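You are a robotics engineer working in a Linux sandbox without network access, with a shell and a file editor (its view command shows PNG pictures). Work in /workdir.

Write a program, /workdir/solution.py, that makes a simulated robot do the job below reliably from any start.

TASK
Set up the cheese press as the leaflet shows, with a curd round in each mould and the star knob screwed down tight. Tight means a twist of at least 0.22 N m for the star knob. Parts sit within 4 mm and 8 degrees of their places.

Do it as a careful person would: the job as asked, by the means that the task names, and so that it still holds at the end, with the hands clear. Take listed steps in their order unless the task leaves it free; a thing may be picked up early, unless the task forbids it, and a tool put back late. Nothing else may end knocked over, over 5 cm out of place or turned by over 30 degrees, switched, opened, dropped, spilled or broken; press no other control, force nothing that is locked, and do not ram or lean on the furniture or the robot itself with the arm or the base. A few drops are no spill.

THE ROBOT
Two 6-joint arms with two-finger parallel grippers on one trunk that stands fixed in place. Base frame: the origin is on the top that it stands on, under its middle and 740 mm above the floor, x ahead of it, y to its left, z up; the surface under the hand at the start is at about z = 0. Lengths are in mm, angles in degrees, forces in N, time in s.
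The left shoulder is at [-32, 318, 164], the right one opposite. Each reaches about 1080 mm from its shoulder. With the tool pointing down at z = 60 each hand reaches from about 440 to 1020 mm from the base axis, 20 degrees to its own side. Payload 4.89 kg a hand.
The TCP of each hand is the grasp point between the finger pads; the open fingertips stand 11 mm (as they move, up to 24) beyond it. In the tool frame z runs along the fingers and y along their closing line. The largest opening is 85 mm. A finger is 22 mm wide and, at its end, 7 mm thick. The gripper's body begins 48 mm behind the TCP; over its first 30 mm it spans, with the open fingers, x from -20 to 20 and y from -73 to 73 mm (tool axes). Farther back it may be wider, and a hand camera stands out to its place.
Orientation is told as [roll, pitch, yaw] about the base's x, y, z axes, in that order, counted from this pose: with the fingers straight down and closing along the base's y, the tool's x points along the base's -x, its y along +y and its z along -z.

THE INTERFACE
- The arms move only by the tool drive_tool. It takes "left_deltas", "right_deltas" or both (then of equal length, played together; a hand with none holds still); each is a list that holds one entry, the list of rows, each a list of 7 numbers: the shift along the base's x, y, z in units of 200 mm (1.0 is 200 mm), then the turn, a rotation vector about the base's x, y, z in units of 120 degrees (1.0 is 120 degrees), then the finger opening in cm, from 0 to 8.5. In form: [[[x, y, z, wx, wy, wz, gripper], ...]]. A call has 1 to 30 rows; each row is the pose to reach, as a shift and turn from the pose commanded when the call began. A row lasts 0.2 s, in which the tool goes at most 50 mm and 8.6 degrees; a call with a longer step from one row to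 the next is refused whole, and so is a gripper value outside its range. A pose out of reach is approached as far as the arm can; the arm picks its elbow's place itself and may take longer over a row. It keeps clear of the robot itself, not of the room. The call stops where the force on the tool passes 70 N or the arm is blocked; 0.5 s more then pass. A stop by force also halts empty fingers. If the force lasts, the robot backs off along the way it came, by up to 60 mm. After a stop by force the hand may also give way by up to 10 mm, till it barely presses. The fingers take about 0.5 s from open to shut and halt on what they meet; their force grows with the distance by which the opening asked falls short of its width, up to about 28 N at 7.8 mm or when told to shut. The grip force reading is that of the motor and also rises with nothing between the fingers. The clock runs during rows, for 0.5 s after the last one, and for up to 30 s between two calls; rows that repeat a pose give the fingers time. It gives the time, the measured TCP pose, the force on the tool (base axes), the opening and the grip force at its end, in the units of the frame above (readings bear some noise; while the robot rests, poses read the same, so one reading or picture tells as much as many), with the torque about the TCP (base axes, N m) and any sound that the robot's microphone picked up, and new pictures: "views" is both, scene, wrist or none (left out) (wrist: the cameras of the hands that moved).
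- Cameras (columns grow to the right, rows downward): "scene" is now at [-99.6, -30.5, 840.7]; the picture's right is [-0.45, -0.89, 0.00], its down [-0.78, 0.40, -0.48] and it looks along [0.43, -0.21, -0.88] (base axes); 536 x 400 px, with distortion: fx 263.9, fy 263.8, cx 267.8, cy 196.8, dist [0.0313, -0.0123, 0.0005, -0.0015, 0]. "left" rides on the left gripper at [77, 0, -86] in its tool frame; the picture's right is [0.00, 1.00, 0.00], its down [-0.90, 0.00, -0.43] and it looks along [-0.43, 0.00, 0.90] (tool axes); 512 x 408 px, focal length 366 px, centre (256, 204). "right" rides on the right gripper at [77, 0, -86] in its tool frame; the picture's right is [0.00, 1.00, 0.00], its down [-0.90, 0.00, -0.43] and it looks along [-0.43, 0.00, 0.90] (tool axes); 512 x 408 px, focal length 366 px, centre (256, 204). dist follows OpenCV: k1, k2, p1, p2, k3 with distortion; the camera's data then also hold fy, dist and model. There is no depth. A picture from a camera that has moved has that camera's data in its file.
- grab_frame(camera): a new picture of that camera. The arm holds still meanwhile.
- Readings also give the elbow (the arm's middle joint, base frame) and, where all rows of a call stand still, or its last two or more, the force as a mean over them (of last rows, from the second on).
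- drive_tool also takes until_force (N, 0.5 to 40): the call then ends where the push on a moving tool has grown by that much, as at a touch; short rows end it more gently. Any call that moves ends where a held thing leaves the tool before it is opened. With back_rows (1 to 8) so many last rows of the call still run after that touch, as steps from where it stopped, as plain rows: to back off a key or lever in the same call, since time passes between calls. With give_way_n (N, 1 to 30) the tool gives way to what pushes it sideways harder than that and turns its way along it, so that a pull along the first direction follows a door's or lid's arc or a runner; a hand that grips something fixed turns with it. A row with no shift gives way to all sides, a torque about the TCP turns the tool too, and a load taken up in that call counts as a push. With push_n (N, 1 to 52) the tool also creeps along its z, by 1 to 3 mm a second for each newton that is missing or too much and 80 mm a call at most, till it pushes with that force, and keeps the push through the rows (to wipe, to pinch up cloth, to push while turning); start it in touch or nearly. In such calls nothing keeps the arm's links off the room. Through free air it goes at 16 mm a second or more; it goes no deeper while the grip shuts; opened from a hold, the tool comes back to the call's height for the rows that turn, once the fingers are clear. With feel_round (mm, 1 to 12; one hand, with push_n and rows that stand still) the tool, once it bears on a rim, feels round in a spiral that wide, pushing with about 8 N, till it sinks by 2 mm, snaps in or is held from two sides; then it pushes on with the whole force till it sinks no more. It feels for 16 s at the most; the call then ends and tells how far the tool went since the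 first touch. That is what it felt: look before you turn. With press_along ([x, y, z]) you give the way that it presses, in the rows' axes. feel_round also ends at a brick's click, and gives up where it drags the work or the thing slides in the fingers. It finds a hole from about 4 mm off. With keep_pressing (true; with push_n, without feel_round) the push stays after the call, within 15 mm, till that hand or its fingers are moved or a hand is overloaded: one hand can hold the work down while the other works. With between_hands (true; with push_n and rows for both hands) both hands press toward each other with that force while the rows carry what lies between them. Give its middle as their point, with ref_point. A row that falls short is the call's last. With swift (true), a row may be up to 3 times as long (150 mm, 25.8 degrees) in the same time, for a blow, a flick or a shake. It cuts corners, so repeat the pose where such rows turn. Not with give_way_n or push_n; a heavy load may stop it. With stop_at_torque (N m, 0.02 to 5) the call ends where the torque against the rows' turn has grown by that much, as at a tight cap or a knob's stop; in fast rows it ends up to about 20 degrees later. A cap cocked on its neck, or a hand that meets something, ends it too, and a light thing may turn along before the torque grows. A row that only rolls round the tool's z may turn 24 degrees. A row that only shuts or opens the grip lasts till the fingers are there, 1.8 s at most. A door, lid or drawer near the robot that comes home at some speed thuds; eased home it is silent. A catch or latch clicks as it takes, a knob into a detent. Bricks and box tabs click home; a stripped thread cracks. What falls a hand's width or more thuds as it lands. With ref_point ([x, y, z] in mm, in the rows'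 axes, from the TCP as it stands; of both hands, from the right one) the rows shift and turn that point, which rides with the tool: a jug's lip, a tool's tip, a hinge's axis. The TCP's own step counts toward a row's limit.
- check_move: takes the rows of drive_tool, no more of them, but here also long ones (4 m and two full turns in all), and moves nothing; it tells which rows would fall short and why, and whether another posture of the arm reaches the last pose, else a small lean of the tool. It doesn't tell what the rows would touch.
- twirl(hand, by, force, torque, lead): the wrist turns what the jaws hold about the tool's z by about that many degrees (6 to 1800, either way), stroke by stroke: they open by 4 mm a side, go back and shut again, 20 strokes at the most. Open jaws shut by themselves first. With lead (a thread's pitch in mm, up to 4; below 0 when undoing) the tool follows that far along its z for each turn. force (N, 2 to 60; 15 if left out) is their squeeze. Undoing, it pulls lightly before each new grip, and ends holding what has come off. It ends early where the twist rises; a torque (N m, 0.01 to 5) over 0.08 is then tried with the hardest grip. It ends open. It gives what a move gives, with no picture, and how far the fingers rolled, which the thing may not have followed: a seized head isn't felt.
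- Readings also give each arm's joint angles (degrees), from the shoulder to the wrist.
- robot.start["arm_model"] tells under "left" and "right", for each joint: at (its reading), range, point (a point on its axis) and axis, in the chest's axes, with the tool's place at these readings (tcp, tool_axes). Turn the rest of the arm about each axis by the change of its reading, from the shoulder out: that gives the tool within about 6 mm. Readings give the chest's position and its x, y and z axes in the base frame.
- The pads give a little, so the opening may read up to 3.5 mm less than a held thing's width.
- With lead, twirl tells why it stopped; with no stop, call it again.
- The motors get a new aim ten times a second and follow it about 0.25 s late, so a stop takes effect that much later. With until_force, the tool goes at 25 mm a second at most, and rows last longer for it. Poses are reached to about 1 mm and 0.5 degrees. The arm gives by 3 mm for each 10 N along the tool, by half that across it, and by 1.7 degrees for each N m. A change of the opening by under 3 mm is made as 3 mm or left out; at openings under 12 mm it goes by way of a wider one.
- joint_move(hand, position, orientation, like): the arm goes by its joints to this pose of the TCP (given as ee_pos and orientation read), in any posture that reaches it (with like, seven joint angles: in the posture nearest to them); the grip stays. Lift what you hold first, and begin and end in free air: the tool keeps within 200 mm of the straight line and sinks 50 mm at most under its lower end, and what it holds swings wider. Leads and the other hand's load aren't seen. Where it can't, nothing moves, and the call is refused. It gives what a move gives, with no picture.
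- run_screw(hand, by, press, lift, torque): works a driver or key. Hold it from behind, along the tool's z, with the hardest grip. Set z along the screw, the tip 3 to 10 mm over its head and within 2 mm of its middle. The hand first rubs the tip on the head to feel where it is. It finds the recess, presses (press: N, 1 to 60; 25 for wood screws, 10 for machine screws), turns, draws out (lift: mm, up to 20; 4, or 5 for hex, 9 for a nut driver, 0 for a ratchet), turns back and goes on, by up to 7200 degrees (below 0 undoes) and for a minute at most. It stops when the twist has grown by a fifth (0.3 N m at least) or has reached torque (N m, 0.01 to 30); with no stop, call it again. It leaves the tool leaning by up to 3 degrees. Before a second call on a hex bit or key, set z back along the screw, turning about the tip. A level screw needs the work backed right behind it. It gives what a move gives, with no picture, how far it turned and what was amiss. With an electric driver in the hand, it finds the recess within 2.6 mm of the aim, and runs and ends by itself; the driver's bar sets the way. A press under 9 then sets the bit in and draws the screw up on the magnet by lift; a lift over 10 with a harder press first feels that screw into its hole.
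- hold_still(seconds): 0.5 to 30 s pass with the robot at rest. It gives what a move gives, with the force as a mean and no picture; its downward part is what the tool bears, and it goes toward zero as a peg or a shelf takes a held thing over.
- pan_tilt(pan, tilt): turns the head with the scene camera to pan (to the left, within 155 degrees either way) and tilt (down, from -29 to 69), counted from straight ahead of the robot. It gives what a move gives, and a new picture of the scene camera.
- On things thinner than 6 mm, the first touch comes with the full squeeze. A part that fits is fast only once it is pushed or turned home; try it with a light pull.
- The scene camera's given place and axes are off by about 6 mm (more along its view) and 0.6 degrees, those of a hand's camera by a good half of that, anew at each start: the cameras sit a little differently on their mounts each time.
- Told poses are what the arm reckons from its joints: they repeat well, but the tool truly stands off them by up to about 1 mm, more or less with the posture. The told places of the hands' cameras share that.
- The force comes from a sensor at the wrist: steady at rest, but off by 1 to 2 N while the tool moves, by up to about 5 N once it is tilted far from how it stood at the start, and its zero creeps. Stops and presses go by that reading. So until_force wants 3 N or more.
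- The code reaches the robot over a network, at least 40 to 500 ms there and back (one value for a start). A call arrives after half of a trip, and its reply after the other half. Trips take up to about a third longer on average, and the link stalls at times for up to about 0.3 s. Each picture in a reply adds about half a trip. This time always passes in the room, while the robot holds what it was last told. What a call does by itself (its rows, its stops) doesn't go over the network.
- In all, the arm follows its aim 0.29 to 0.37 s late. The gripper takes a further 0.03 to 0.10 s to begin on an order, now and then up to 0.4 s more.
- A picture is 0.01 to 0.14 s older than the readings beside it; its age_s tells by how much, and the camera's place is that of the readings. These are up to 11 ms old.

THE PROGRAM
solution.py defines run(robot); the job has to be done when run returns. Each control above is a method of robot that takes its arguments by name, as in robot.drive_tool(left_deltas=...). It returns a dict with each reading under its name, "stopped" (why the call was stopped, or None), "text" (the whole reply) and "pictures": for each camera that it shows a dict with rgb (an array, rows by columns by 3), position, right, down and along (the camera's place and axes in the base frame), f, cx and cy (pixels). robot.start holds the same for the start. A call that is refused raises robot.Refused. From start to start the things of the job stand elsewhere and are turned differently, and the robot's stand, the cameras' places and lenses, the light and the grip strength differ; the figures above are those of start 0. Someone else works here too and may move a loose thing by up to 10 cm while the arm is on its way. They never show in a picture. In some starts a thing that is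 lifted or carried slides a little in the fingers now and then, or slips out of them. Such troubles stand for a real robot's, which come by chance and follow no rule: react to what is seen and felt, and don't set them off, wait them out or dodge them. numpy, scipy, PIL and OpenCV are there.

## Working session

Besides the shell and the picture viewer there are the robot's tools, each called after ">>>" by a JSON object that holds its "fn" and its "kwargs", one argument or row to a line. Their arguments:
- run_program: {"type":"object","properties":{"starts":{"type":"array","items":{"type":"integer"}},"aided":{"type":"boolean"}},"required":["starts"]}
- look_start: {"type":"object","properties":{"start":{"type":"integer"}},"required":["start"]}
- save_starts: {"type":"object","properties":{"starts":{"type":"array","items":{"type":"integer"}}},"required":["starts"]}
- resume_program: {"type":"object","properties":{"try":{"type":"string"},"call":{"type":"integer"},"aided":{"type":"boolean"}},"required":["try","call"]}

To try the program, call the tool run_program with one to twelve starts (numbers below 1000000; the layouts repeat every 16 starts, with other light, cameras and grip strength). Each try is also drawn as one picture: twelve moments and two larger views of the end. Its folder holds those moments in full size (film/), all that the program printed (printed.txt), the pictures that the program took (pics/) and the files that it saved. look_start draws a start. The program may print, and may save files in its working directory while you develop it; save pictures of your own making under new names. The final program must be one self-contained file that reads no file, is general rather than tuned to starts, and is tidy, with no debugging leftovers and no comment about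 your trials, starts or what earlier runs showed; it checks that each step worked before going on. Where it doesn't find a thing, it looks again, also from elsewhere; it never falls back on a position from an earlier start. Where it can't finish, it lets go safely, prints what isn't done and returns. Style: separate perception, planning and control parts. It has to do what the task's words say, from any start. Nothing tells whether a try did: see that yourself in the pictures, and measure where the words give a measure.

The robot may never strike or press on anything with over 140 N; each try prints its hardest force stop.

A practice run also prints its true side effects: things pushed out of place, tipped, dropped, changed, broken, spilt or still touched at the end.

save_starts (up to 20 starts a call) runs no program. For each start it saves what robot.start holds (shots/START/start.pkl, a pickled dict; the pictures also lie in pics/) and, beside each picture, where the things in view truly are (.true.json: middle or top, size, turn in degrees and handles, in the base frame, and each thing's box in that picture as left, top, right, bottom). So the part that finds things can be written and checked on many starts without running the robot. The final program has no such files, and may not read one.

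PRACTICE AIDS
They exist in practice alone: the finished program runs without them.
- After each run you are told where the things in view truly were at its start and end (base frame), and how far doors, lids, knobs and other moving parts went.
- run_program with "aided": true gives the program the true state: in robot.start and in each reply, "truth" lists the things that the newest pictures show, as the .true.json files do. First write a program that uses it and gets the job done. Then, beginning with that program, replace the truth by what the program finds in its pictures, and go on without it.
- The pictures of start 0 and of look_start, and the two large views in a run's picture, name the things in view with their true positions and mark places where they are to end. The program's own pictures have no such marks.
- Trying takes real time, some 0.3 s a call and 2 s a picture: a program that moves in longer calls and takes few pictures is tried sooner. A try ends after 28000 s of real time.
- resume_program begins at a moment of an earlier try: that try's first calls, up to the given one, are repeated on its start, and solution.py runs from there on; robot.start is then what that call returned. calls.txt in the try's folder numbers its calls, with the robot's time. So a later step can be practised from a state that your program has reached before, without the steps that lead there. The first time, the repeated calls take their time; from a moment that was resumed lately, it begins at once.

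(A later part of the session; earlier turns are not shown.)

```bash
cd /workdir; cat dev/src/00_head.py dev/src/40_control.py dev/src/45_moves.py dev/src/50_scout.py
```

```text
"""Sets up the cheese press as its leaflet shows."""
from contextlib import contextmanager, suppress
from functools import cached_property
from types import SimpleNamespace
from typing import NamedTuple

import cv2
import numpy as np
from numpy.linalg import inv as inverse
from scipy import ndimage
from scipy.optimize import linprog
from scipy.sparse.csgraph import dijkstra
from scipy.spatial import cKDTree
from scipy.spatial.transform import Rotation

HANDS = ("left", "right")
OTHER = {"left": "right", "right": "left"}
UP = np.array([0.0, 0.0, 1.0])
WIDE_OPEN = 85.0


class Trouble(Exception):
    """A step did not go as planned."""


class FellShort(Trouble):
    """An arm did not get to where it was sent."""


# =============================================================================
# GEOMETRY: poses are 4 x 4 matrices in the base frame, in mm
# =============================================================================

def dot(a, b):
    return np.einsum("...i,...i->...", a, b)


def unit(v):
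    return v / np.sqrt(dot(v, v))[..., None]


def wrapped(degrees, period=360.0):
    return (degrees + period / 2) % period - period / 2


def shift(x=0.0, y=0.0, z=0.0):
    pose = np.eye(4)
    pose[:3, 3] = x, y, z
    return pose


def turn(x=0.0, y=0.0, z=0.0):
    """A turn by a rotation vector given in degrees."""
    pose = np.eye(4)
    pose[:3, :3] = cv2.Rodrigues(np.radians([x, y, z], dtype=float))[0]
    return pose


def turn_between(start, end):
    """The rotation vector, in degrees and base axes, that takes one pose's axes to another's."""
    return Rotation.from_matrix(end[..., :3, :3] @ np.swapaxes(start[..., :3, :3], -1, -2)).as_rotvec(degrees=True)


def moved(pose, points):
    if pose.ndim == 2:
        return (np.reshape(points, (-1, 3)) @ pose[:3, :3].T + pose[:3, 3]).reshape(np.shape(points))
    return np.einsum("...ij,...j->...i", pose[..., :3, :3], points) + pose[..., :3, 3]


def standing(x, y, z=0.0, yaw=0.0):
    return shift(x, y, z) @ turn(z=yaw)


def yaw_of(pose):
    return np.degrees(np.arctan2(pose[1, 0], pose[0, 0]))


def tilt_of(pose):
    return np.degrees(np.arccos(np.clip(pose[2, 2], -1, 1)))


def pointing_down(yaw=0.0, tilt=0.0):
    """Tool axes with the camera facing along yaw; a tilt about the closing line raises the camera."""
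    return turn(z=yaw) @ turn(y=tilt) @ np.diag([-1.0, 1.0, -1.0, 1.0])


def steps_between(start, end, length=45.0, angle=8.0):
    """Evenly spaced poses along the straight way from one pose (left out) to another."""
    travel, swing = end[:3, 3] - start[:3, 3], turn_between(start, end)
    count = int(max(1, np.ceil(np.linalg.norm(travel) / length), np.ceil(np.linalg.norm(swing) / angle)))
    shares = np.arange(1, count + 1)[:, None] / count
    poses = np.tile(np.eye(4), (count, 1, 1))
    poses[:, :3, :3] = Rotation.from_rotvec(shares * swing, degrees=True).as_matrix() @ start[:3, :3]
    poses[:, :3, 3] = start[:3, 3] + shares * travel
    return poses
# =============================================================================
# CONTROL: the arms, the fingers and the cameras
# =============================================================================

class Arms:
    """Moves the two arms and keeps their latest readings."""

    def __init__(self, robot):
        self.robot, self.reading = robot, robot.start
        self.opening, self.shortfalls = dict.fromkeys(HANDS, WIDE_OPEN), 0
        self.optics = {camera: Optics(picture, self.pose(camera) if camera in HANDS else np.eye(4))
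                       for camera, picture in robot.start["pictures"].items()}

    def call(self, control, **arguments):
        try:
            self.reading = {**self.reading, "stopped": None, **getattr(self.robot, control)(**arguments)}
        except self.robot.Refused as refusal:
            raise Trouble(f"{control} was refused: {refusal}") from refusal
        return self.reading

    def pose(self, hand):
        pose = shift(*self.reading[hand + "_ee_pos"])
        pose[:3, :3] = Rotation.from_euler("xyz", self.reading[hand + "_orientation"], degrees=True).as_matrix()
        return pose @ pointing_down()

    def joints(self, hand):
        return np.delete(np.array(self.reading[hand + "_joint angles"], float), 2)

    def width(self, hand):
        return self.reading[hand + "_grip_width"]

    def squeeze(self, hand):
        return self.reading[hand + "_grasp_force"]

    def drive(self, hand, poses, **options):
        """One call that takes the tool through poses. Tells why it was stopped, if it was."""
        start = self.pose(hand)
        rows = np.column_stack([(poses[:, :3, 3] - start[:3, 3]) / 200, turn_between(start, poses) / 120,
                                np.full(len(poses), self.opening[hand] / 10)])
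        return self.call("drive_tool", **{hand + "_deltas": [rows.tolist()]}, **options)["stopped"]

    def play(self, hand, poses):
        """Takes the tool through any number of poses, and checks that it got there."""
        while len(poses):
            swings = np.linalg.norm(turn_between(np.concatenate([[self.pose(hand)], poses[:-1]]), poses), axis=1)
            count = min(30, np.searchsorted(np.cumsum(swings), 165.0))
            stopped = self.drive(hand, poses[:count])
            if stopped:
                raise Trouble(f"the {hand} arm was stopped: {stopped}")
            self.check_arrival(hand, poses[count - 1])
            poses = poses[count:]

    def check_arrival(self, hand, wanted):
        reached = self.pose(hand)
        if np.linalg.norm((reached - wanted)[:3, 3]) > 4 or np.linalg.norm(turn_between(reached, wanted)) > 2.5:
            self.shortfalls += 1
            raise FellShort(f"the {hand} arm fell short")

    def line(self, hand, pose, step=45.0):
        self.play(hand, steps_between(self.pose(hand), pose, step))

    def feel(self, hand, pose, force, step=5.0):
        """Goes slowly towards a pose until the hand is pushed with a force. Tells how far off it then is."""
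        poses = steps_between(self.pose(hand), pose, step)
        for first in range(0, len(poses), 30):
            if self.drive(hand, poses[first:first + 30], until_force=force):
                return np.linalg.norm((self.pose(hand) - pose)[:3, 3])
        self.check_arrival(hand, pose)
        return 0.0

    def feel_round(self, hand, radius, force=8.0):
        """Feels in a spiral for the hole that the load bears beside, and pushes it down into it."""
        self.drive(hand, self.pose(hand)[None], feel_round=radius, push_n=force, press_along=[0, 0, -1])

    def follow(self, hand, postures):
        """Goes through postures in straight joint moves."""
        legs = [np.linspace(one, other, int(joint_distance(one, other) / 2) + 2)
                for one, other in zip(postures, postures[1:])]
        tools = tool_poses(hand, np.vstack(legs))
        rows = np.maximum(np.linalg.norm(np.diff(tools[:, :3, 3], axis=0), axis=1) / 42,
                          np.linalg.norm(turn_between(tools[:-1], tools[1:]), axis=1) / 7.4).cumsum()
        eased = np.concatenate([[0.4], np.arange(1.1, rows[-1] - 0.4), [rows[-1] - 0.4]]).clip(0, rows[-1])
        self.play(hand, tools[np.append(np.searchsorted(rows, np.sort(eased)) + 1, -1)])

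    def grip(self, hand, opening, rows=1):
        """Sets the fingers' opening. Tells why the call was stopped, if it was."""
        self.opening[hand] = float(np.clip(opening, 0, WIDE_OPEN))
        return self.drive(hand, np.array([self.pose(hand)] * rows))

    def twirl(self, hand, angle, torque, lead):
        """Turns what is between the fingers, and ends with them open. Tells why it stopped early, if it did."""
        stopped = self.call("twirl", hand=hand, by=angle, force=25, torque=torque, lead=lead)["stopped"]
        self.opening[hand] = self.width(hand)
        return stopped

    def surroundings(self, hand):
        """What of the robot may stand in a camera's view."""
        links = [some(arm_capsules(arm, self.joints(arm)), slice(0, 5 if arm == hand else None)) for arm in HANDS]
        return [(ones[0], others[0], radii) for ones, others, radii in links]

    def view(self, camera):
        """The view in the latest reply."""
        hand = {"tool": self.pose(camera), "opening": self.width(camera)} if camera in HANDS else {}
        return self.optics[camera].view(self.reading["pictures"][camera], capsules=self.surroundings(camera), **hand)

    def look(self, hand):
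        self.call("grab_frame", camera=hand)
        return self.view(hand)

    def look_round(self, pan, tilt):
        self.call("pan_tilt", pan=pan, tilt=tilt)
        return self.view("scene")
# =============================================================================
# CONTROL: moving about the room
# =============================================================================

def densely(postures, step=80.0):
    """Postures all along the straight joint moves through some postures."""
    return np.vstack([np.linspace(one, other, int(joint_distance(one, other) / step) + 2)
                      for one, other in zip(postures, postures[1:])])


def busy_postures(hand):
    """Postures all over the middle of the table, where both arms work."""
    joints = joint_angles(hand, np.array([shift(x, y, 200) @ pointing_down(yaw)
                                          for x, y, yaw in lattice([300, 600], [-200, 0, 200], [-60, 60])]))
    return joints[np.isfinite(joints).all(axis=1)]


class Mover:
    """Takes the arms about the room, and each one out of the other's way."""

    def __init__(self, arms, room):
        self.arms, self.room = arms, room
        self.load = dict.fromkeys(HANDS)

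    def space(self, hand, without=()):
        return Space(self.room, hand, without, self.arms.joints(OTHER[hand]))

    def route(self, space, goal, caution=0.0):
        hand = space.hand
        return space.route(self.arms.joints(hand), goal, self.arms.opening[hand], self.load[hand], caution)

    def go(self, hand, goal):
        """Takes an arm to a posture, round the other arm as that stands."""
        for caution in (0.0, 12.0, 24.0):
            if joint_distance(self.arms.joints(hand), goal) < 2:
                return
            with suppress(FellShort):
                return self.arms.follow(hand, self.route(self.space(hand), goal, caution))
        raise FellShort(f"the {hand} arm did not get through")

    def travel(self, hand, goal):
        """Takes an arm to a posture, with the other arm folded away first if it is in the way."""
        self.make_room(hand, densely(self.route(Space(self.room, hand), goal)))
        self.go(hand, goal)

    def lift_clear(self, hand):
        """Raises a hand well above the press, or as far towards that as there is room."""
        pose = self.arms.pose(hand)
        joints = joint_angles(hand, np.array([shift(z=z) @ pose for z in (100, 60, 30)]))
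        free = joints[self.space(hand).travel_margins(joints, self.arms.opening[hand]) > 5]
        if pose[2, 3] < POST_TOP + 140 and len(free):
            self.go(hand, free[0])

    def make_room(self, hand, postures):
        """Folds the other arm away if it stands too near to postures of this one; after shortfalls, farther."""
        other, wanted = OTHER[hand], arm_capsules(hand, postures, WIDE_OPEN, self.load[hand])
        now = self.arms.joints(other)
        gap, enough = arm_gaps(other, now[None], wanted)[0], min(44 + 8 * self.arms.shortfalls, 76)
        if gap > enough:
            return
        rests = folded(np.arange(-160.0, 161.0, 16.0), [np.clip(now[5], -120, 120)])
        rests = rests[self.space(other).travel_margins(rests, self.arms.opening[other], self.load[other]) > 5]
        gaps = arm_gaps(other, rests, wanted)
        later_gaps = arm_gaps(other, rests, arm_capsules(hand, busy_postures(hand)))
        merits = 25 * gaps.clip(None, enough + 4) + 3 * gaps.clip(None, 90) + later_gaps.clip(None, 120)
        order = np.argsort(joint_distance(rests, now) / 40 + 3 * (rests[:, 0] - 10).clip(0) - merits)
        for rest in rests[order][gaps[order] > gap + 10][:3]:
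            try:
                note("rest", other, rest, round(gap))
                return self.go(other, rest)
            except Trouble as trouble:
                print(f"A rest was left out: {trouble}.")
# =============================================================================
# CONTROL: looking round
# =============================================================================

class Scout:
    """Looks the table over with the cameras and fills the room with what it finds."""

    def __init__(self, arms, mover):
        self.arms, self.mover, self.room = arms, mover, mover.room

    def view_from(self, hand, posture):
        """A list of the view from a posture; it is empty if the arm cannot get there."""
        try:
            self.mover.go(hand, posture)
        except Trouble as trouble:
            print(f"A viewpoint was left out: {trouble}.")
            return []
        return [self.arms.look(hand)]

    def tour(self, hand, survey, least_gain):
        """One hand's pictures from high up."""
        views = []
        self.mover.make_room(hand, busy_postures(hand))
        survey.prepare(hand, self.arms.joints(OTHER[hand]))
        while (posture := survey.next_posture(self.arms.joints(hand), least_gain)) is not None:
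            for view in self.view_from(hand, posture):
                survey.mark(view)
                views.append(view)
        return views

    def lacking(self):
        return [kind for kind, (count, _) in INVENTORY.items()
                if kind not in SUPPORTS and len(self.room.all(kind)) < count]

    def survey(self, overviews):
        """Looks, and looks again from elsewhere, until nothing is lacking. Then maps the rest of the table."""
        survey, views = Survey(self.room, self.arms.optics), {hand: [] for hand in HANDS}
        for view in overviews:
            survey.mark(view, worth=0.0)
        for least_gain in (7.0, 1.2, 0.4):
            for hand in HANDS:
                views[hand] += self.tour(hand, survey, least_gain)
            table = take_stock(self.room, views["left"] + views["right"], overviews)
            for hand in filter(views.get, HANDS):
                self.arms.optics[hand].mount = calibrate(views[hand], self.room.things)
            if not self.lacking():
                break
            survey.need = np.maximum(survey.need, 0.03)
        self.room.clutter, self.room.bare_cells = table.clutter(self.room.things), table.open_cells()
        if self.room.all("leaflet"):
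            self.room.travel_height = LOW_TRAVEL

    def views_from(self, hand, postures):
        """The views from some postures, taken in turn from the nearer end."""
        if len(postures):
            self.mover.make_room(hand, densely(np.vstack([self.arms.joints(hand), postures])))
        order = -1 if self.arms.joints(hand)[5] > 0 else 1
        return [view for posture in postures[::order] for view in self.view_from(hand, posture)]

    def calibrate(self, hand):
        """Finds exactly where a hand's camera sits, from views all round a large thing."""
        views = self.views_from(hand, calibration_postures(Space(self.room, hand), self.room.things))
        if len(views) > 2:
            self.arms.optics[hand].mount = calibrate(views, self.room.things)

    def close_views(self, thing):
        """Up to three views of a thing from near by, taken with the hand that gets round it best."""
        rounds = {hand: postures_round(Space(self.room, hand), thing) for hand in HANDS}
        hand = max(HANDS, key=lambda hand: len(rounds[hand]))
        return self.views_from(hand, thinned(rounds[hand], 3))

    def find(self, place, first_hand):
        """Looks for what is lacking, first near a place and then all over the table."""
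        survey, views = Survey(self.room, self.arms.optics), []
        distances = np.linalg.norm((survey.cells - place)[:, :2], axis=1)
        for radius in (150.0, 400.0, np.inf):
            survey.need = np.where(distances < radius, np.maximum(survey.need * bool(views), 0.3), 0.0)
            for hand in (first_hand, OTHER[first_hand]):
                more = self.tour(hand, survey, 1.5)
                views += more
                if more:
                    count = len(self.room.things)
                    take_stock(self.room, views)
                    for thing in self.room.things[count:]:
                        locate(thing, views, self.room.things, reach=20.0)
                    note("find", radius, hand, len(views), self.lacking())
                if not self.lacking():
                    return
        self.room.mistakes.clear()
```

```bash
cd /workdir; cat dev/src/55_handle.py dev/src/60_job.py
```

```text
# =============================================================================
# CONTROL: handling and fitting the parts
# =============================================================================

CURD_SQUEEZE = (0.4, 3.2)


class Handler:
    """Takes things, keeps an eye on them in the fingers and sets them down."""

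    def __init__(self, arms, mover, planner):
        self.arms, self.mover, self.room, self.planner = arms, mover, mover.room, planner
        self.way_back, self.source = dict.fromkeys(HANDS), dict.fromkeys(HANDS)
        self.last_loss = None

    def held(self, hand):
        load = self.mover.load[hand]
        return Thing(load.kind, self.arms.pose(hand) @ load.pose)

    def go_in(self, hand, hover):
        """Goes to where a straight way down begins, and keeps that place to come back to."""
        self.arms.line(hand, hover)
        self.way_back[hand] = hover[:3, 3]

    def come_out(self, hand):
        """Goes back along the straight way, if the hand is on one, as far as the arm reaches."""
        if self.way_back[hand] is not None:
            pose = self.arms.pose(hand)
            with suppress(FellShort):
                self.arms.line(hand, shift(*(self.way_back[hand] - pose[:3, 3])) @ pose, 18.0)
            self.way_back[hand] = None

    def forget(self, hand, thing):
        """Notes that a thing has to be looked for."""
        self.last_loss = thing.middle, hand
        if thing in self.room.things:
            self.room.things.remove(thing)
            self.room.mistakes.append(thing)

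    def reach(self, plan):
        """Brings the fingers down at a thing. Gives their pose on it, or None if the plan no longer fits."""
        arms, hand, thing = self.arms, plan.hand, plan.thing
        arms.opening[hand] = plan.pick.opening
        self.mover.travel(hand, plan.pick.joints[-1])
        grasp, planned = inverse(thing.pose) @ plan.pick.end, thing.points()
        if not locate(thing, [arms.look(hand)], self.room.things):
            self.forget(hand, thing)
            raise Trouble(f"the {thing.kind} is not where it was seen")
        change = np.linalg.norm(thing.points() - planned, axis=1).max()
        note("hover", thing.kind, round(change, 1), thing.pose[:3, 3], round(tilt_of(thing.pose), 1))
        if change > np.clip(plan.pick.gap - 1.5, 2.0, 6.0):
            return None
        self.go_in(hand, shift(*plan.pick.out) @ thing.pose @ grasp)
        if arms.feel(hand, thing.pose @ grasp, 5.0) > 2.0:
            raise Trouble(f"the hand was stopped on its way to the {thing.kind}")
        return grasp

    def push(self, plan):
        """Pushes a thing gently along the table with the fingers shut."""
        hand, stroke = plan.hand, plan.pick.push
        self.mover.make_room(hand, plan.pick.joints)
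        if self.reach(plan) is None:
            return
        left = self.arms.feel(hand, shift(*stroke) @ self.arms.pose(hand), 8.0)
        gone = unit(stroke) * max(0.0, np.linalg.norm(stroke) - left - RUN_UP)
        plan.thing.pose, self.way_back[hand] = shift(*gone) @ plan.thing.pose, self.way_back[hand] + gone
        self.come_out(hand)
        if left > 10:
            raise Trouble(f"the {plan.thing.kind} did not slide")

    def take(self, plan):
        """Grips a thing. Tells if it did, rather than finding that the plan no longer fits."""
        arms, hand, thing = self.arms, plan.hand, plan.thing
        self.mover.make_room(hand, np.vstack([plan.pick.joints, plan.place.joints]))
        grasp = self.reach(plan)
        if grasp is None:
            return False
        if not is_still_there(thing, arms.look(hand), self.room.things):
            raise Trouble(f"the {thing.kind} is not between the fingers")
        in_hand = inverse(arms.pose(hand)) @ thing.pose @ grasp @ inverse(plan.grasp.pose)
        self.close_on(hand, thing.kind)
        if not self.feels(hand, thing.kind):
            width = arms.width(hand)
            arms.grip(hand, plan.pick.opening)
            raise Trouble(f"the fingers closed to {width:.0f} mm on the {thing.kind}")
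        self.room.things.remove(thing)
        self.source[hand] = plan.pick.joints[-1], plan.pick.out, arms.pose(hand)
        self.mover.load[hand] = Thing(thing.kind, shift(y=(inverse(plan.grasp.pose) - in_hand)[1, 3]) @ in_hand)
        return True

    def close_on(self, hand, kind):
        """Closes the fingers on a thing; on a curd in the smallest steps, until the grip is light and steady."""
        arms, hold = self.arms, GRIPS[kind].hold
        for spare in (9.0, 6.0, 3.0, 0.0) if kind == "curd" else (0.0,):
            arms.grip(hand, hold + spare)
        for _ in range(4 if kind == "curd" else 0):
            if not arms.grip(hand, hold, rows=3) and CURD_SQUEEZE[0] < arms.squeeze(hand) < CURD_SQUEEZE[1]:
                return

    def feels(self, hand, kind):
        """Whether the fingers' width and force are those of a grip on a kind."""
        rule, width = GRIPS[kind], self.arms.width(hand)
        if kind == "curd":
            return width < rule.width and self.arms.squeeze(hand) > CURD_SQUEEZE[0]
        return max(1.2, rule.width - 4.5) < width < rule.width + 3

    def check_load(self, hand):
        """Measures how the load sits in the fingers, and gives the view. A load that is gone is forgotten."""
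        load, view = self.mover.load[hand], self.arms.look(hand)
        (share, pose), felt = place_in_hand(load, view), self.feels(hand, load.kind)
        if share < 0.25 or not (felt or load.kind == "curd"):
            if felt:
                self.put_back(hand)
            self.forget(hand, self.let_go(hand))
            raise Trouble(f"the {load.kind} has slipped {'in' if felt else 'out of'} the fingers")
        load.pose = pose
        if self.way_back[hand] is None and self.held(hand).points()[:, 2].min() < LOW_TRAVEL - 10:
            self.mover.lift_clear(hand)
        return view

    def put_back(self, hand):
        """Takes a load whose place in the fingers is unknown back to where it came from, and eases it down."""
        posture, out, end = self.source[hand]
        self.come_out(hand)
        self.mover.travel(hand, posture)
        self.go_in(hand, shift(*out) @ end)
        self.arms.feel(hand, end, 4.0)

    def way_to(self, hand, goal):
        """The straight way down to a goal for the load as it sits now, or None."""
        return self.planner.place(Space(self.room, hand), self.mover.load[hand], goal, self.arms.joints(hand))

    def let_go(self, hand):
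        """Opens the fingers and gives the thing that was held."""
        thing = self.held(hand)
        self.arms.grip(hand, max(GRIPS[thing.kind].release, self.arms.opening[hand]))
        self.mover.load[hand] = None
        return thing

    def set_down(self, hand, goals):
        """Sets the load down at the first of some goals on the table that it can be taken to."""
        arms, load = self.arms, self.mover.load[hand]
        way = next(filter(None, (self.way_to(hand, goal) for goal in goals)), None)
        if way is None:
            raise Trouble(f"there is no room to set the {load.kind} down")
        pose = way.end @ load.pose
        with self.planner.trying(hand, way):
            self.mover.travel(hand, way.joints[-1])
            self.check_load(hand)
            end = pose @ inverse(load.pose)
            self.go_in(hand, shift(*way.out) @ end)
            if arms.feel(hand, shift(*10 * unit(way.out)) @ end, 4.0) > 2.0:
                raise Trouble(f"something is in the way of the {load.kind}")
            arms.feel(hand, shift(z=-2.0) @ end, 3.0, 1.5)
        self.room.add(come_to_rest(self.let_go(hand).kind, pose))
        self.come_out(hand)

    def free(self, hand):
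        """Gets a hand out into free air, and sets down on the table whatever it holds."""
        self.come_out(hand)
        load = self.mover.load[hand]
        if load:
            self.check_load(hand)
            self.set_down(hand, self.planner.rests(load, [hand]))


TIGHT = 0.35
THREAD_LEAD = 1.5


class Fitter:
    """Puts held parts into the press."""

    def __init__(self, handler, scout, press):
        self.handler, self.scout, self.press = handler, scout, press
        self.arms, self.mover, self.room = handler.arms, handler.mover, handler.room

    def find_guides(self, hand, guides, view):
        """Measures where the things are that the load has to fit."""
        for guide in guides:
            others = [thing for thing in (*self.room.things, self.handler.held(hand)) if thing is not guide]
            spread = upright_spread(guide.kind, 3.0, 0.5, 0.05)
            share, seen = fit_upright(guide.kind, [guide.pose], spread, [view], others, COARSE_TO_FINE)
            note("guide", guide.kind, share, (seen.pose - guide.pose)[:3, 3])
            if share > GOOD_SHARE:
                guide.pose = seen.pose
            elif guide is guides[0]:
                self.press.in_doubt = True
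                raise Trouble(f"the {guide.kind} is not as it was")

    def insert(self, hand, side):
        """Takes the load to the press, lowers it onto its seat and lets go."""
        handler, press, load = self.handler, self.press, self.mover.load[hand]
        guides, way = press.guides(load.kind, side), handler.way_to(hand, press.goal(load.kind, side))
        if way is None or load.kind == "knob" and way.end[2, 2] > -0.995:
            raise Trouble(f"the {load.kind} sits badly in the fingers")
        twin = turn(z=yaw_of(inverse(press.seat(load.kind, side)) @ way.end @ load.pose))
        with handler.planner.trying(hand, way):
            self.mover.make_room(hand, way.joints)
            hover, optics = shift(*way.out) @ way.end, self.arms.optics[hand]
            self.mover.travel(hand, viewing_posture(self.mover.space(hand), hover, load, guides, optics))
            self.find_guides(hand, guides, handler.check_load(hand))
            self.seat_load(hand, press.seat(load.kind, side) @ twin, way.out[2])
        if load.kind == "knob":
            self.tighten(hand)
        handler.let_go(hand)
        handler.come_out(hand)

    def seat_load(self, hand, seat, rise):
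        """Brings the load down onto a seat from so high above where it is let go, slowly where it may catch."""
        arms, load = self.arms, self.mover.load[hand]
        entry = ENTRY_HEIGHT.get(load.kind, POST_TOP) - SEAT_HEIGHT[load.kind]
        last = RELEASE_ABOVE_SEAT.get(load.kind, 0.0)

        def above(height):
            return shift(z=height) @ seat @ inverse(load.pose)

        self.handler.go_in(hand, above(last + rise))
        if arms.feel(hand, above(entry + 10), 5.0) > 2.0:
            raise Trouble(f"something is in the way of the {load.kind}")
        self.handler.check_load(hand)
        arms.line(hand, above(entry + 5))
        self.lower(hand, seat, max(entry - 9, last), 1.5)
        if entry - 9 > last + 10:
            self.lower(hand, seat, last + 10, 5.0)
        self.lower(hand, seat, last, 1.5, overshoot=0.0 if load.kind == "curd" else 2.0)

    def lower(self, hand, seat, height, step, overshoot=0.0):
        """Lowers the load straight down to a height above its seat, feeling round where it catches."""
        def still_to_go():
            return self.handler.held(hand).points()[:, 2].min() - seat[2, 3] - height

        kind = self.mover.load[hand].kind
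        near_enough = 5.0 if kind in ("pan", "curd") else 3.0
        for attempts_left in (2, 1, 0):
            if still_to_go() + overshoot > 0.5:
                self.arms.feel(hand, shift(z=-still_to_go() - overshoot) @ self.arms.pose(hand), 3.0 + step, step)
            note("lowered", height, round(still_to_go(), 1))
            if still_to_go() > near_enough:
                self.handler.check_load(hand)
            if still_to_go() < near_enough:
                return
            if kind == "curd" or not attempts_left:
                raise Trouble(f"the {kind} does not go in")
            self.arms.feel_round(hand, 4.0)

    def tighten(self, hand):
        """Screws the knob down until the twist has twice risen to what is tight."""
        arms, post, stops = self.arms, self.press.base.pose[:2, 3], 0
        for angle in (360, *[1800] * 8):
            stopped = arms.twirl(hand, angle, TIGHT, THREAD_LEAD)
            stops = stops + 1 if stopped and "torque asked" in stopped else 0
            if stops == 2:
                return
            pose = arms.pose(hand)
            arms.line(hand, shift(*post, pose[2, 3]) @ pointing_down(yaw_of(pose) + 180))
        raise Trouble("the knob does not get tight")

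    def confirm(self, hand, kind, side):
        """Looks, if need be twice, whether a part that was let go over the press sits in its place."""
        seat = self.press.seat(kind, side)
        if np.linalg.norm((self.arms.pose(hand) - seat)[:2, 3]) > 130:
            return False
        return (self.enter(kind, side, [self.arms.look(hand)])
                or self.enter(kind, side, self.scout.close_views(Thing(kind, seat))))

    def enter(self, kind, side, views):
        """Counts a part as fitted if the views show it in its place, and tells whether they do."""
        part = seated_part(kind, self.press.seat(kind, side), views, self.room.things) if views else None
        if part:
            self.room.add(part)
            self.press.parts[kind, side] = part
        return part is not None

    def recheck_press(self, kind):
        """Finds the base again, with the parts on it. Tells whether one more part of a kind sits in its place."""
        base, before = self.press.base, self.press.base.pose
        views = self.scout.close_views(base)
        if not views or not locate(base, views, [base]):
            raise Trouble("the press base was not found again")
        for part in self.press.parts.values():
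            part.pose = base.pose @ inverse(before) @ part.pose
        self.press.in_doubt = False
        return any(self.enter(kind, side, views) for side in self.press.sides(kind))
# =============================================================================
# THE JOB
# =============================================================================

ATTEMPTS = 14


class Job:
    """Sets up the press, step by step."""

    def __init__(self, robot):
        self.arms, self.press = Arms(robot), Press()
        self.room = self.mover = self.planner = self.scout = self.handler = self.fitter = None

    def prepare(self):
        """Finds the table and everything on it, and where the hands' cameras sit."""
        overviews = [self.arms.view("scene")]
        for hand in HANDS:
            pose = self.arms.pose(hand)
            self.arms.line(hand, shift(z=max(0.0, 340 - pose[2, 3])) @ pose)
        overviews += [self.arms.look_round(pan, 55) for pan in (-60, 55)]
        self.equip(Room(find_table(overviews)))
        self.scout.survey(overviews)
        if not self.room.all("base"):
            raise Trouble("the press base was not found")
        for hand in HANDS[::-1]:
            self.scout.calibrate(hand)
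        self.press.base = self.room.all("base")[0]

    def equip(self, room):
        self.room, self.mover, self.planner = room, Mover(self.arms, room), Planner(room)
        self.scout, self.handler = Scout(self.arms, self.mover), Handler(self.arms, self.mover, self.planner)
        self.fitter = Fitter(self.handler, self.scout, self.press)

    def loose(self, kind):
        """The parts of a kind that lie on the table. What has gone missing is looked for first."""
        def known():
            return [thing for thing in self.room.all(kind) if thing not in self.press.parts.values()]

        if self.handler.last_loss or not known():
            place, hand = self.handler.last_loss or (self.press.base.middle, HANDS[0])
            self.handler.last_loss = None
            self.scout.find(place, hand)
        if not known():
            self.press.in_doubt = True
            raise Trouble(f"the {kind} was not found")
        return known()

    def plan(self, kind):
        """The best plan to take a part to the press, or else to a handier place. Failing both, takes a closer look."""
        parts, postures = self.loose(kind), {hand: self.arms.joints(hand) for hand in HANDS}
        tasks = [(part, self.press.goal(kind, side)) for part in parts for side in self.press.sides(kind)]
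        plans = []
        for way in (self.planner.direct, self.planner.staged, self.planner.pushed):
            if all(plan.merit < POOR_MERIT for plan in plans):
                plans += [plan for part, goal in tasks if (plan := way(part, goal, postures))]
        if plans:
            return max(plans, key=lambda plan: plan.merit)
        for part in parts:
            views = self.scout.close_views(part)
            if not views or not locate(part, views, self.room.things):
                self.handler.forget(HANDS[0], part)
        raise Trouble(f"no hand can take the {kind} as it was seen")

    def deliver(self, plan):
        """Takes a gripped part to its goal. Tells whether it then sits in the press."""
        handler, hand, kind, side = self.handler, plan.hand, plan.thing.kind, plan.goal.side
        for _ in range(3):
            with reporting():
                handler.come_out(hand)
                handler.check_load(hand)
                if side is None:
                    handler.set_down(hand, [plan.goal, *self.planner.rests(self.mover.load[hand], [hand])])
                    return False
                self.fitter.insert(hand, side)
            if not self.mover.load[hand] or self.press.in_doubt:
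                break
        if self.mover.load[hand] or side is None:
            return False
        handler.come_out(hand)
        place = self.arms.pose(hand)[:3, 3]
        seated = self.fitter.confirm(hand, kind, side)
        handler.last_loss = None if seated else (place, hand)
        return seated

    def step(self, kind):
        """Fits one part of a kind."""
        for _ in range(ATTEMPTS):
            with reporting():
                for hand in HANDS:
                    self.handler.free(hand)
                if self.press.in_doubt and self.fitter.recheck_press(kind):
                    return
                plan = self.plan(kind)
                note("plan", kind, plan.hand, *((plan.grasp.tilt, plan.goal.side) if plan.goal else ("push", plan.pick.push)), round(plan.pick.gap), round(plan.merit))
                with self.planner.trying(plan.hand, plan.pick):
                    taken = self.handler.take(plan) if plan.goal else self.handler.push(plan)
                if taken and self.deliver(plan):
                    return
        raise Trouble(f"the {kind} could not be fitted")

    def do(self):
        self.prepare()
        for kind in STEPS[len(self.press.parts):]:
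            self.step(kind)

    def withdraw(self):
        """Sets down whatever is still held, and raises the hands clear of the work."""
        for hand in HANDS if self.handler else ():
            for _ in range(3):
                with reporting():
                    self.handler.free(hand)
                    self.mover.lift_clear(hand)
                    break


@contextmanager
def reporting():
    """Prints any trouble that comes up, and carries on."""
    try:
        yield
    except Trouble as trouble:
        print(f"Setback: {trouble}.")


def run(robot):
    job = Job(robot)
    try:
        job.do()
        print("The press is set up and its knob is tight.")
    except Exception as trouble:  # whatever went wrong, the hands have to let go safely
        print(f"Stopped: {trouble}. Not done: {', '.join(STEPS[len(job.press.parts):])}.")
    job.withdraw()
```

```bash
cd /workdir; ls runs | tail -12; for d in runs/046_*; do echo "== $d"; cat $d/printed.txt | cut -c1-200 | head -30; done; cat dev/n.sh
```

```text
044_start61
044_start62
044_start63
045_start63
046_start64
046_start65
046_start66
046_start67
046_start68
046_start69
046_start70
046_start79
== runs/046_start64
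Setback: the follower is not between the fingers.
The press is set up and its knob is tight.
== runs/046_start65
A viewpoint was left out: there is no free way for the left arm.
Setback: the hand was stopped on its way to the pan.
The press is set up and its knob is tight.
== runs/046_start66
The press is set up and its knob is tight.
== runs/046_start67
A viewpoint was left out: there is no free way for the left arm.
A viewpoint was left out: there is no free way for the left arm.
Setback: the left arm fell short.
Setback: the left arm fell short.
A rest was left out: there is no free way for the right arm.
A rest was left out: there is no free way for the right arm.
A rest was left out: there is no free way for the right arm.
Setback: the right arm fell short.
Setback: the right arm fell short.
The press is set up and its knob is tight.
== runs/046_start68
Setback: the right arm was stopped: stopped in row 6 (right hand): the held thing left the tool; the commanded pose is now the measured one.
Setback: the follower has slipped out of the fingers.
The press is set up and its knob is tight.
== runs/046_start69
The press is set up and its knob is tight.
== runs/046_start70
A viewpoint was left out: there is no free way for the left arm.
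A viewpoint was left out: there is no free way for the left arm.
A viewpoint was left out: there is no free way for the left arm.
Setback: the left arm was stopped: stopped in row 9 (left hand): the held thing left the tool; the commanded pose is now the measured one.
Setback: the pan has slipped out of the fingers.
A rest was left out: there is no free way for the right arm.
Setback: the right arm was stopped: stopped in row 14 (right hand): the held thing left the tool; the commanded pose is now the measured one.
The press is set up and its knob is tight.
== runs/046_start79
Setback: the mould is not between the fingers.
The press is set up and its knob is tight.
#!/bin/bash
# n.sh run_dir [from-pattern]
sed -n "/${2:-.}/,\$p" /workdir/runs/$1/notes.txt | sed 's/stopped in row \([0-9]*\) ([a-z]* hand): the force on the tool changed by as much as was asked/FS\1/; s/; the commanded pose now.*//; s/np.float64//g; s/array//g; s/  */ /g; s/\[ /[/g' | grep -v "feel {'until_force'.*[0-9] *$" | cut -c1-${3:-200}
```

```bash
cd /workdir; dev/n.sh 046_start65 "STEP" 170 | head -40; echo; echo ======; dev/n.sh 046_start70 "STEP" 170 | head -130
```

```text
74@220 STEP pan
74@220 plan pan left 0 0 30 59
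77@230 locate pan [[0.87, 0.87]]
77@230 hover pan 2.0 [29.6 -204.8 -1. ] 0.0
79@238 PRINT Setback: the hand was stopped on its way to the pan.
80@240 plan pan left 0 0 30 56
83@248 locate pan [[0.89, 0.89]]
83@248 hover pan 1.6 [30.4 -203.8 -0.6] 0.0
86@256 down 0.75 [-0.1 -0.1 1.8]
87@258 grip {} z 30.5 F [0.6, 0.5, 4.2] T [-0.01, 0.04, -0.01] w 2.9 26.6 
89@260 held [0.56, 0.66, 0.55, 0.67] 6 0.67 [0.6 1.5 -1.9] [0. 0.2 -0.3] 2.9
91@266 held [0.33, 0.28, 0.45, 0.47] 44 0.61 [1.4 -1.6 4.9] [0. 6.6 0.3] 2.9
91@266 guide base 0.75 [0.5 -0. -0. ]
94@272 held [0.7, 0.69, 0.7, 0.69] 6 0.7 [0.2 0.2 0.1] [-0.1 -0. -0.1] 2.9
96@277 lowered 147.0 0.0
97@284 lowered 10.0 0.1
98@287 lowered 0.0 1.7
99@289 grip {} z 57.5 F [0.8, -0.4, 0.1] T [0.06, 0.11, 0.01] w 8.1 0.1 
101@292 placed 1 0.83 [-0.2 -1.3 0.1] [-0.3 -0.2 0.1] [1.0]
101@292 STEP mould
101@292 plan mould left 0 -1 30 71
103@297 locate mould [[0.92, 0.92]]
103@297 hover mould 0.3 [384.7 -204.8 -0.2] 0.0
106@304 down 0.7 [-0.1 0.3 1. ]
107@306 grip {} z 52.4 F [0.1, 0.5, 2.8] T [-0.01, 0.07, 0.02] w 57.6 30.6 
109@309 held [0.71, 0.61, 0.71, 0.61] 6 0.71 [0. -0.8 -0.1] [0. -0.1 -0. ] 57.6
111@312 held [0.74, 0.65, 0.74, 0.65] 6 0.74 [-0.8 -0.2 -0.1] [-0. -0. -0.] 57.6
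111@312 guide pan 0.78 [-0.1 0.9 0.1]
115@323 held [0.71, 0.63, 0.7, 0.58] 6 0.71 [-0.3 -0.2 -0. ] [-0. -0. -0.] 57.6
117@328 lowered 0.0 0.6
118@330 lowered 0.0 0.6
119@331 grip {} z 81.4 F [0.2, 0.1, 0.6] T [-0.01, 0.02, 0.01] w 66.8 0.1 
121@334 placed 1 0.92 [-0.4 -0.2 0.3] [0.1 -0.1 0. ] [0.89]
121@334 STEP mould
121@334 plan mould left 0 1 30 60
123@338 locate mould [[0.88, 0.88]]
123@338 hover mould 1.8 [228.7 -20.8 -0.3] 0.0
126@345 down 0.76 [-0. 0.6 0.7]
127@348 grip {} z 51.0 F [0.6, 0.3, 0.7] T [-0.02, 0.04, 0.01] w 58.0 30.2 
129@350 held [0.73, 0.66, 0.73, 0.64] 6 0.73 [0.6 -0.4 -0.1] [0. -0.1 0. ] 58.0

======
79@240 STEP pan
79@240 plan pan left 0 0 27 43
81@245 locate pan [[0.8, 0.8], [0.76, 0.8], [0.75, 0.79], [0.75, 0.79], [0.76, 0.8], [0.74, 0.78], [0.75, 0.79]]
81@245 hover pan 2.2 [13.9 -300.3 -0.8] 0.0
85@256 down 0.37 [-0.3 0. 0.7]
86@258 grip {} z 29.8 F [0.3, 0.2, 1.7] T [0.27, -0.19, 0.05] w 2.9 34.2 
87@260 play {} z 139.5 F [0.2, -0.5, 0.0] T [0.09, 0.01, -0.01] w 0.0 30.1 stopped in row 9 (left hand): the held thing left the tool; the commanded pose is now the measu
87@260 PRINT Setback: the left arm was stopped: stopped in row 9 (left hand): the held thing left the tool; the commanded pose is now the measured one.
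89@262 held [0.1, -0.01, 0.1, 0.0] 80 0.1 [0.5 -1.2 -0. ] [-0. -0. 1.] 0.0
90@266 grip {} z 152.7 F [0.4, -0.5, -1.0] T [0.07, 0.04, -0.02] w 7.9 0.1 
90@266 PRINT Setback: the pan has slipped out of the fingers.
98@277 locate pan [[0.73, 0.73], [0.69, 0.73], [0.69, 0.73], [0.69, 0.73], [0.69, 0.73], [0.69, 0.73], [0.69, 0.73]]
98@277 find 150.0 left 4 []
98@277 plan pan left 0 0 10 56
100@283 locate pan [[0.76, 0.76], [0.72, 0.76], [0.71, 0.75], [0.71, 0.75], [0.72, 0.76], [0.72, 0.76], [0.72, 0.76]]
100@283 hover pan 0.7 [34.4 -266.2 0.1] 0.0
103@292 down 0.64 [-0.2 0.1 1.3]
104@294 grip {} z 30.1 F [0.5, -0.1, 1.1] T [0.18, -0.01, 0.08] w 2.9 34.2 
106@296 held [0.43, 0.5, 0.52, 0.51] 44 0.55 [1.1 -0.2 1.6] [-0.1 0.9 0.1] 2.9
106@296 rest right [-144. -5. 40. 35. 90. 119.8] 32
106@296 PRINT A rest was left out: there is no free way for the right arm.
106@296 rest right [160. -5. 40. 35. 90. 119.8] 32
109@329 held [0.54, 0.46, 0.53, 0.5] 30 0.57 [-1. -1.2 3.5] [-0.1 2.4 0. ] 2.9
109@329 guide base 0.69 [3.7 3.4 -0.1]
112@335 held [0.72, 0.63, 0.73, 0.64] 6 0.73 [-0.6 0.9 -0. ] [-0. 0.1 -0.2] 2.9
114@340 lowered 147.0 0.3
115@346 lowered 10.0 0.1
116@349 lowered 0.0 0.3
117@351 grip {} z 58.6 F [1.0, 0.0, -0.4] T [0.0, 0.13, 0.0] w 7.9 0.0 
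119@355 placed 1 0.67 [-0.8 -0.1 -0.4] [-0.2 -0.2 0.5] [1.0]
119@355 STEP mould
119@355 plan mould left 0 1 30 66
121@360 locate mould [[0.91, 0.91]]
121@360 hover mould 1.9 [322.4 -47.9 0.3] 0.1
124@366 down 0.67 [0.1 0.1 0.4]
125@369 grip {} z 51.8 F [0.7, 0.5, 0.1] T [-0.08, 0.07, -0.01] w 57.6 37.4 
127@371 held [0.67, 0.55, 0.66, 0.54] 6 0.67 [-0.1 -0.9 0. ] [-0. 0. 0.] 57.6
129@377 held [0.38, 0.26, 0.64, 0.53] 30 0.64 [1.6 0.9 0. ] [-0. 0. 0.] 57.6
129@377 guide pan 0.79 [0.7 -0.1 -0.2]
133@388 held [0.67, 0.56, 0.67, 0.58] 6 0.67 [0.3 -0.1 -0. ] [-0. -0. -0.] 57.6
135@393 lowered 0.0 0.6
136@394 lowered 0.0 0.6
137@396 grip {} z 80.8 F [0.8, 0.2, 0.4] T [-0.01, 0.11, 0.01] w 66.8 0.1 
139@399 placed 1 0.88 [-0.2 -0.1 -0.1] [-0.1 0.1 0. ] [0.94]
139@399 STEP mould
139@399 plan mould left 0 -1 26 59
141@402 locate mould [[0.9, 0.9]]
141@402 hover mould 1.7 [85.3 -80. 0.5] 0.0
144@409 down 0.66 [0.1 -0.2 0.2]
145@412 grip {} z 52.4 F [0.0, -0.1, 0.4] T [0.01, 0.0, -0.01] w 58.0 38.1 
147@414 held [0.68, 0.56, 0.68, 0.58] 6 0.68 [0.1 -0.1 0. ] [-0. 0. 0.] 58.0
149@418 held [0.66, 0.55, 0.66, 0.56] 6 0.66 [0.3 0.1 0. ] [-0. 0. 0.] 58.0
149@418 guide pan 0.76 [-0.9 0.1 -0.4]
153@430 held [0.6, 0.5, 0.6, 0.5] 30 0.6 [-0.1 -0.3 0. ] [0. 0. -0.] 58.0
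155@435 lowered 0.0 0.6
156@436 lowered 0.0 0.6
157@438 grip {} z 81.4 F [0.2, -0.2, -0.3] T [0.03, 0.01, 0.02] w 67.1 0.1 
159@441 placed 1 0.89 [0. -0. -0.3] [-0.2 -0.1 0. ] [0.89]
159@441 STEP curd
159@441 plan curd right 0 -1 15 58
159@441 rest left [0. -5. 40. 35. 90. 120.] -83
162@456 locate curd [[0.78, 0.78], [0.74, 0.78], [0.74, 0.78], [0.74, 0.78], [0.74, 0.78], [0.74, 0.78], [0.74, 0.78]]
162@456 hover curd 2.4 [438.5 -452. 3.1] 9.5
165@463 down 0.8 [-0.1 -0.5 1. ]
166@465 grip {} z 59.7 F [-0.3, 0.2, -0.5] T [-0.03, -0.06, -0.02] w 52.0 0.0 
167@467 grip {} z 59.7 F [-0.4, 0.1, -0.6] T [-0.03, -0.08, -0.01] w 49.1 0.0 
168@469 grip {} z 59.8 F [0.0, 0.4, -0.2] T [-0.03, -0.04, -0.01] w 46.4 0.6 
169@470 grip {} z 60.2 F [-0.1, 0.4, 1.1] T [-0.04, -0.05, -0.02] w 42.8 2.1 
170@472 grip {} z 60.2 F [0.0, 0.4, 0.8] T [-0.01, -0.02, -0.02] w 43.2 2.7 
172@474 held [0.7, 0.58, 0.7, 0.6] 6 0.7 [-1.1 -1. -0. ] [0. 0. 0.] 42.8
174@477 held [0.67, 0.57, 0.67, 0.57] 6 0.67 [1. 0.3 0. ] [0. -0. -0.] 42.8
174@477 guide mould 0.94 [-0.2 0.8 -0. ]
177@485 held [0.71, 0.6, 0.71, 0.6] 6 0.71 [-0.3 0.2 -0. ] [0. 0. 0.] 42.8
179@490 lowered 43.5 0.3
180@491 lowered 30.5 0.1
181@494 lowered 20.5 -0.3
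182@495 grip {} z 110.2 F [-0.3, 0.7, -0.2] T [-0.1, -0.06, 0.01] w 56.9 0.0 
184@498 placed 1 0.62 [-0.4 0.7 -0.2] [0.4 0. -0. ] [0.94]
184@498 STEP curd
184@498 plan curd right 0 1 30 65
186@502 locate curd [[0.74, 0.74], [0.7, 0.74], [0.7, 0.74], [0.7, 0.74], [0.7, 0.74], [0.7, 0.74], [0.7, 0.74]]
186@502 hover curd 2.8 [450.3 -643.7 -0.2] 0.0
189@509 down 0.73 [-0.1 0.1 0.4]
190@511 grip {} z 57.4 F [-0.3, 0.2, 0.1] T [-0.04, -0.05, 0.01] w 51.7 0.0 
191@513 grip {} z 57.4 F [-0.3, 0.3, 0.2] T [-0.05, -0.05, 0.0] w 48.8 0.2 
192@515 grip {} z 57.6 F [0.1, 0.3, 0.8] T [-0.07, -0.01, 0.0] w 46.1 0.6 
193@516 grip {} z 57.7 F [-0.4, 0.4, 2.9] T [-0.03, -0.05, 0.01] w 42.8 2.7 
194@518 grip {} z 57.6 F [-0.2, 0.3, 2.8] T [-0.03, -0.03, 0.0] w 42.8 2.8 
196@520 held [0.63, 0.53, 0.63, 0.53] 30 0.63 [-0.6 -0.7 -0. ] [-0. -0. 0.] 42.8
197@525 play {} z 248.6 F [0.0, 0.4, -1.3] T [-0.05, -0.02, 0.0] w 42.8 2.6 stopped in row 14 (right hand): the held thing left the tool; the commanded pose is now the me
197@525 PRINT Setback: the right arm was stopped: stopped in row 14 (right hand): the held thing left the tool; the commanded pose is now the measured one.
198@525 held [0.25, 0.25, 0.33, 0.38] 30 0.72 [1.6 0.6 5.9] [-0. 0.4 -0. ] 42.8
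200@528 held [0.75, 0.65, 0.74, 0.64] 6 0.75 [-0.5 0. -0. ] [0. -0. -0.] 42.8
200@528 guide mould 0.95 [0.3 1.3 -0.1]
203@536 held [0.76, 0.67, 0.76, 0.67] 6 0.76 [0.2 -0.3 -0. ] [-0. 0. 0.] 42.8
205@541 lowered 43.5 -0.2
206@542 lowered 30.5 -0.0
207@545 lowered 20.5 0.2
208@546 grip {} z 116.5 F [-0.2, 0.6, -0.5] T [-0.1, -0.04, 0.0] w 57.6 0.0 
210@549 placed 1 0.7 [0.1 1.8 -0.6] [0.1 0.2 0. ] [0.94]
210@549 STEP follower
210@549 plan follower right 0 -1 30 66
212@554 locate follower [[0.77, 0.77], [0.73, 0.77], [0.74, 0.78], [0.73, 0.77], [0.74, 0.78], [0.73, 0.77], [0.73, 0.77]]
212@554 hover follower 2.4 [602.5 -582.9 0.6] 0.0
215@561 down 0.77 [-0. 0.5 0.9]
216@563 grip {} z 39.3 F [-0.4, 0.4, 0.8] T [-0.05, -0.05, 0.01] w 23.6 33.7 
218@566 held [0.62, 0.58, 0.49, 0.54] 30 0.62 [0.1 -0.5 -0.1] [0. 0. -0.] 23.6
220@570 held [0.65, 0.62, 0.65, 0.6] 6 0.65 [0. 0.4 -0.1] [0. 0.1 -0. ] 23.6
220@570 guide mould 0.95 [0. 0.2 -0.2]
223@578 held [0.64, 0.61, 0.64, 0.62] 30 0.64 [0. -0.5 -0.1] [0. 0. -0.] 23.6
225@582 lowered 0.0 0.7
226@584 lowered 0.0 -2.2
227@585 grip {} z 113.6 F [0.1, 0.1, 0.7] T [0.0, -0.05, 0.0] w 36.4 0.1 
229@588 placed 1 0.73 [0.7 0.1 0.5] [0.1 0. 0. ] [0.96]
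229@588 STEP follower
229@588 plan follower left 0 1 30 50
229@588 rest right [16. -5. 40. 35. 90. 67.7] -68
230@593 rest right [16. -22. 62. 40. 90. 67.9] 25
233@601 locate follower [[0.7, 0.7], [0.96, 0.7], [0.59, 0.44], [0.91, 0.7], [0.91, 0.7], [0.91, 0.7], [0.91, 0.7], [0.91, 0.7], [0.91, 0.7]]
233@601 hover follower 1.7 [223.8 -447.6 0.3] 0.0
236@608 down 0.66 [0.2 0. 1.3]
237@610 grip {} z 37.9 F [0.6, 0.8, 0.6] T [-0.12, 0.06, 0.0] w 23.9 32.4 
239@613 held [0.62, 0.59, 0.61, 0.6] 30 0.62 [-0.6 -0.3 -0. ] [0. 0. -0.] 23.9
239@613 rest right [16. -5. 40. 35. 90. 67.8] -2
242@619 held [0.43, 0.36, 0.41, 0.44] 44 0.47 [-1.6 0.6 1.9] [0. 0.5 -0. ] 23.9
242@619 guide mould 0.92 [-0.2 -1.3 -0.2]
245@627 held [0.53, 0.43, 0.53, 0.54] 44 0.54 [2.6 0. -2.3] [0.1 1.4 -0. ] 23.9
247@632 lowered 0.0 1.0
248@634 lowered 0.0 -1.7
249@635 grip {} z 111.9 F [0.9, 0.0, 1.2] T [0.0, 0.17, 0.02] w 36.4 0.1 
```

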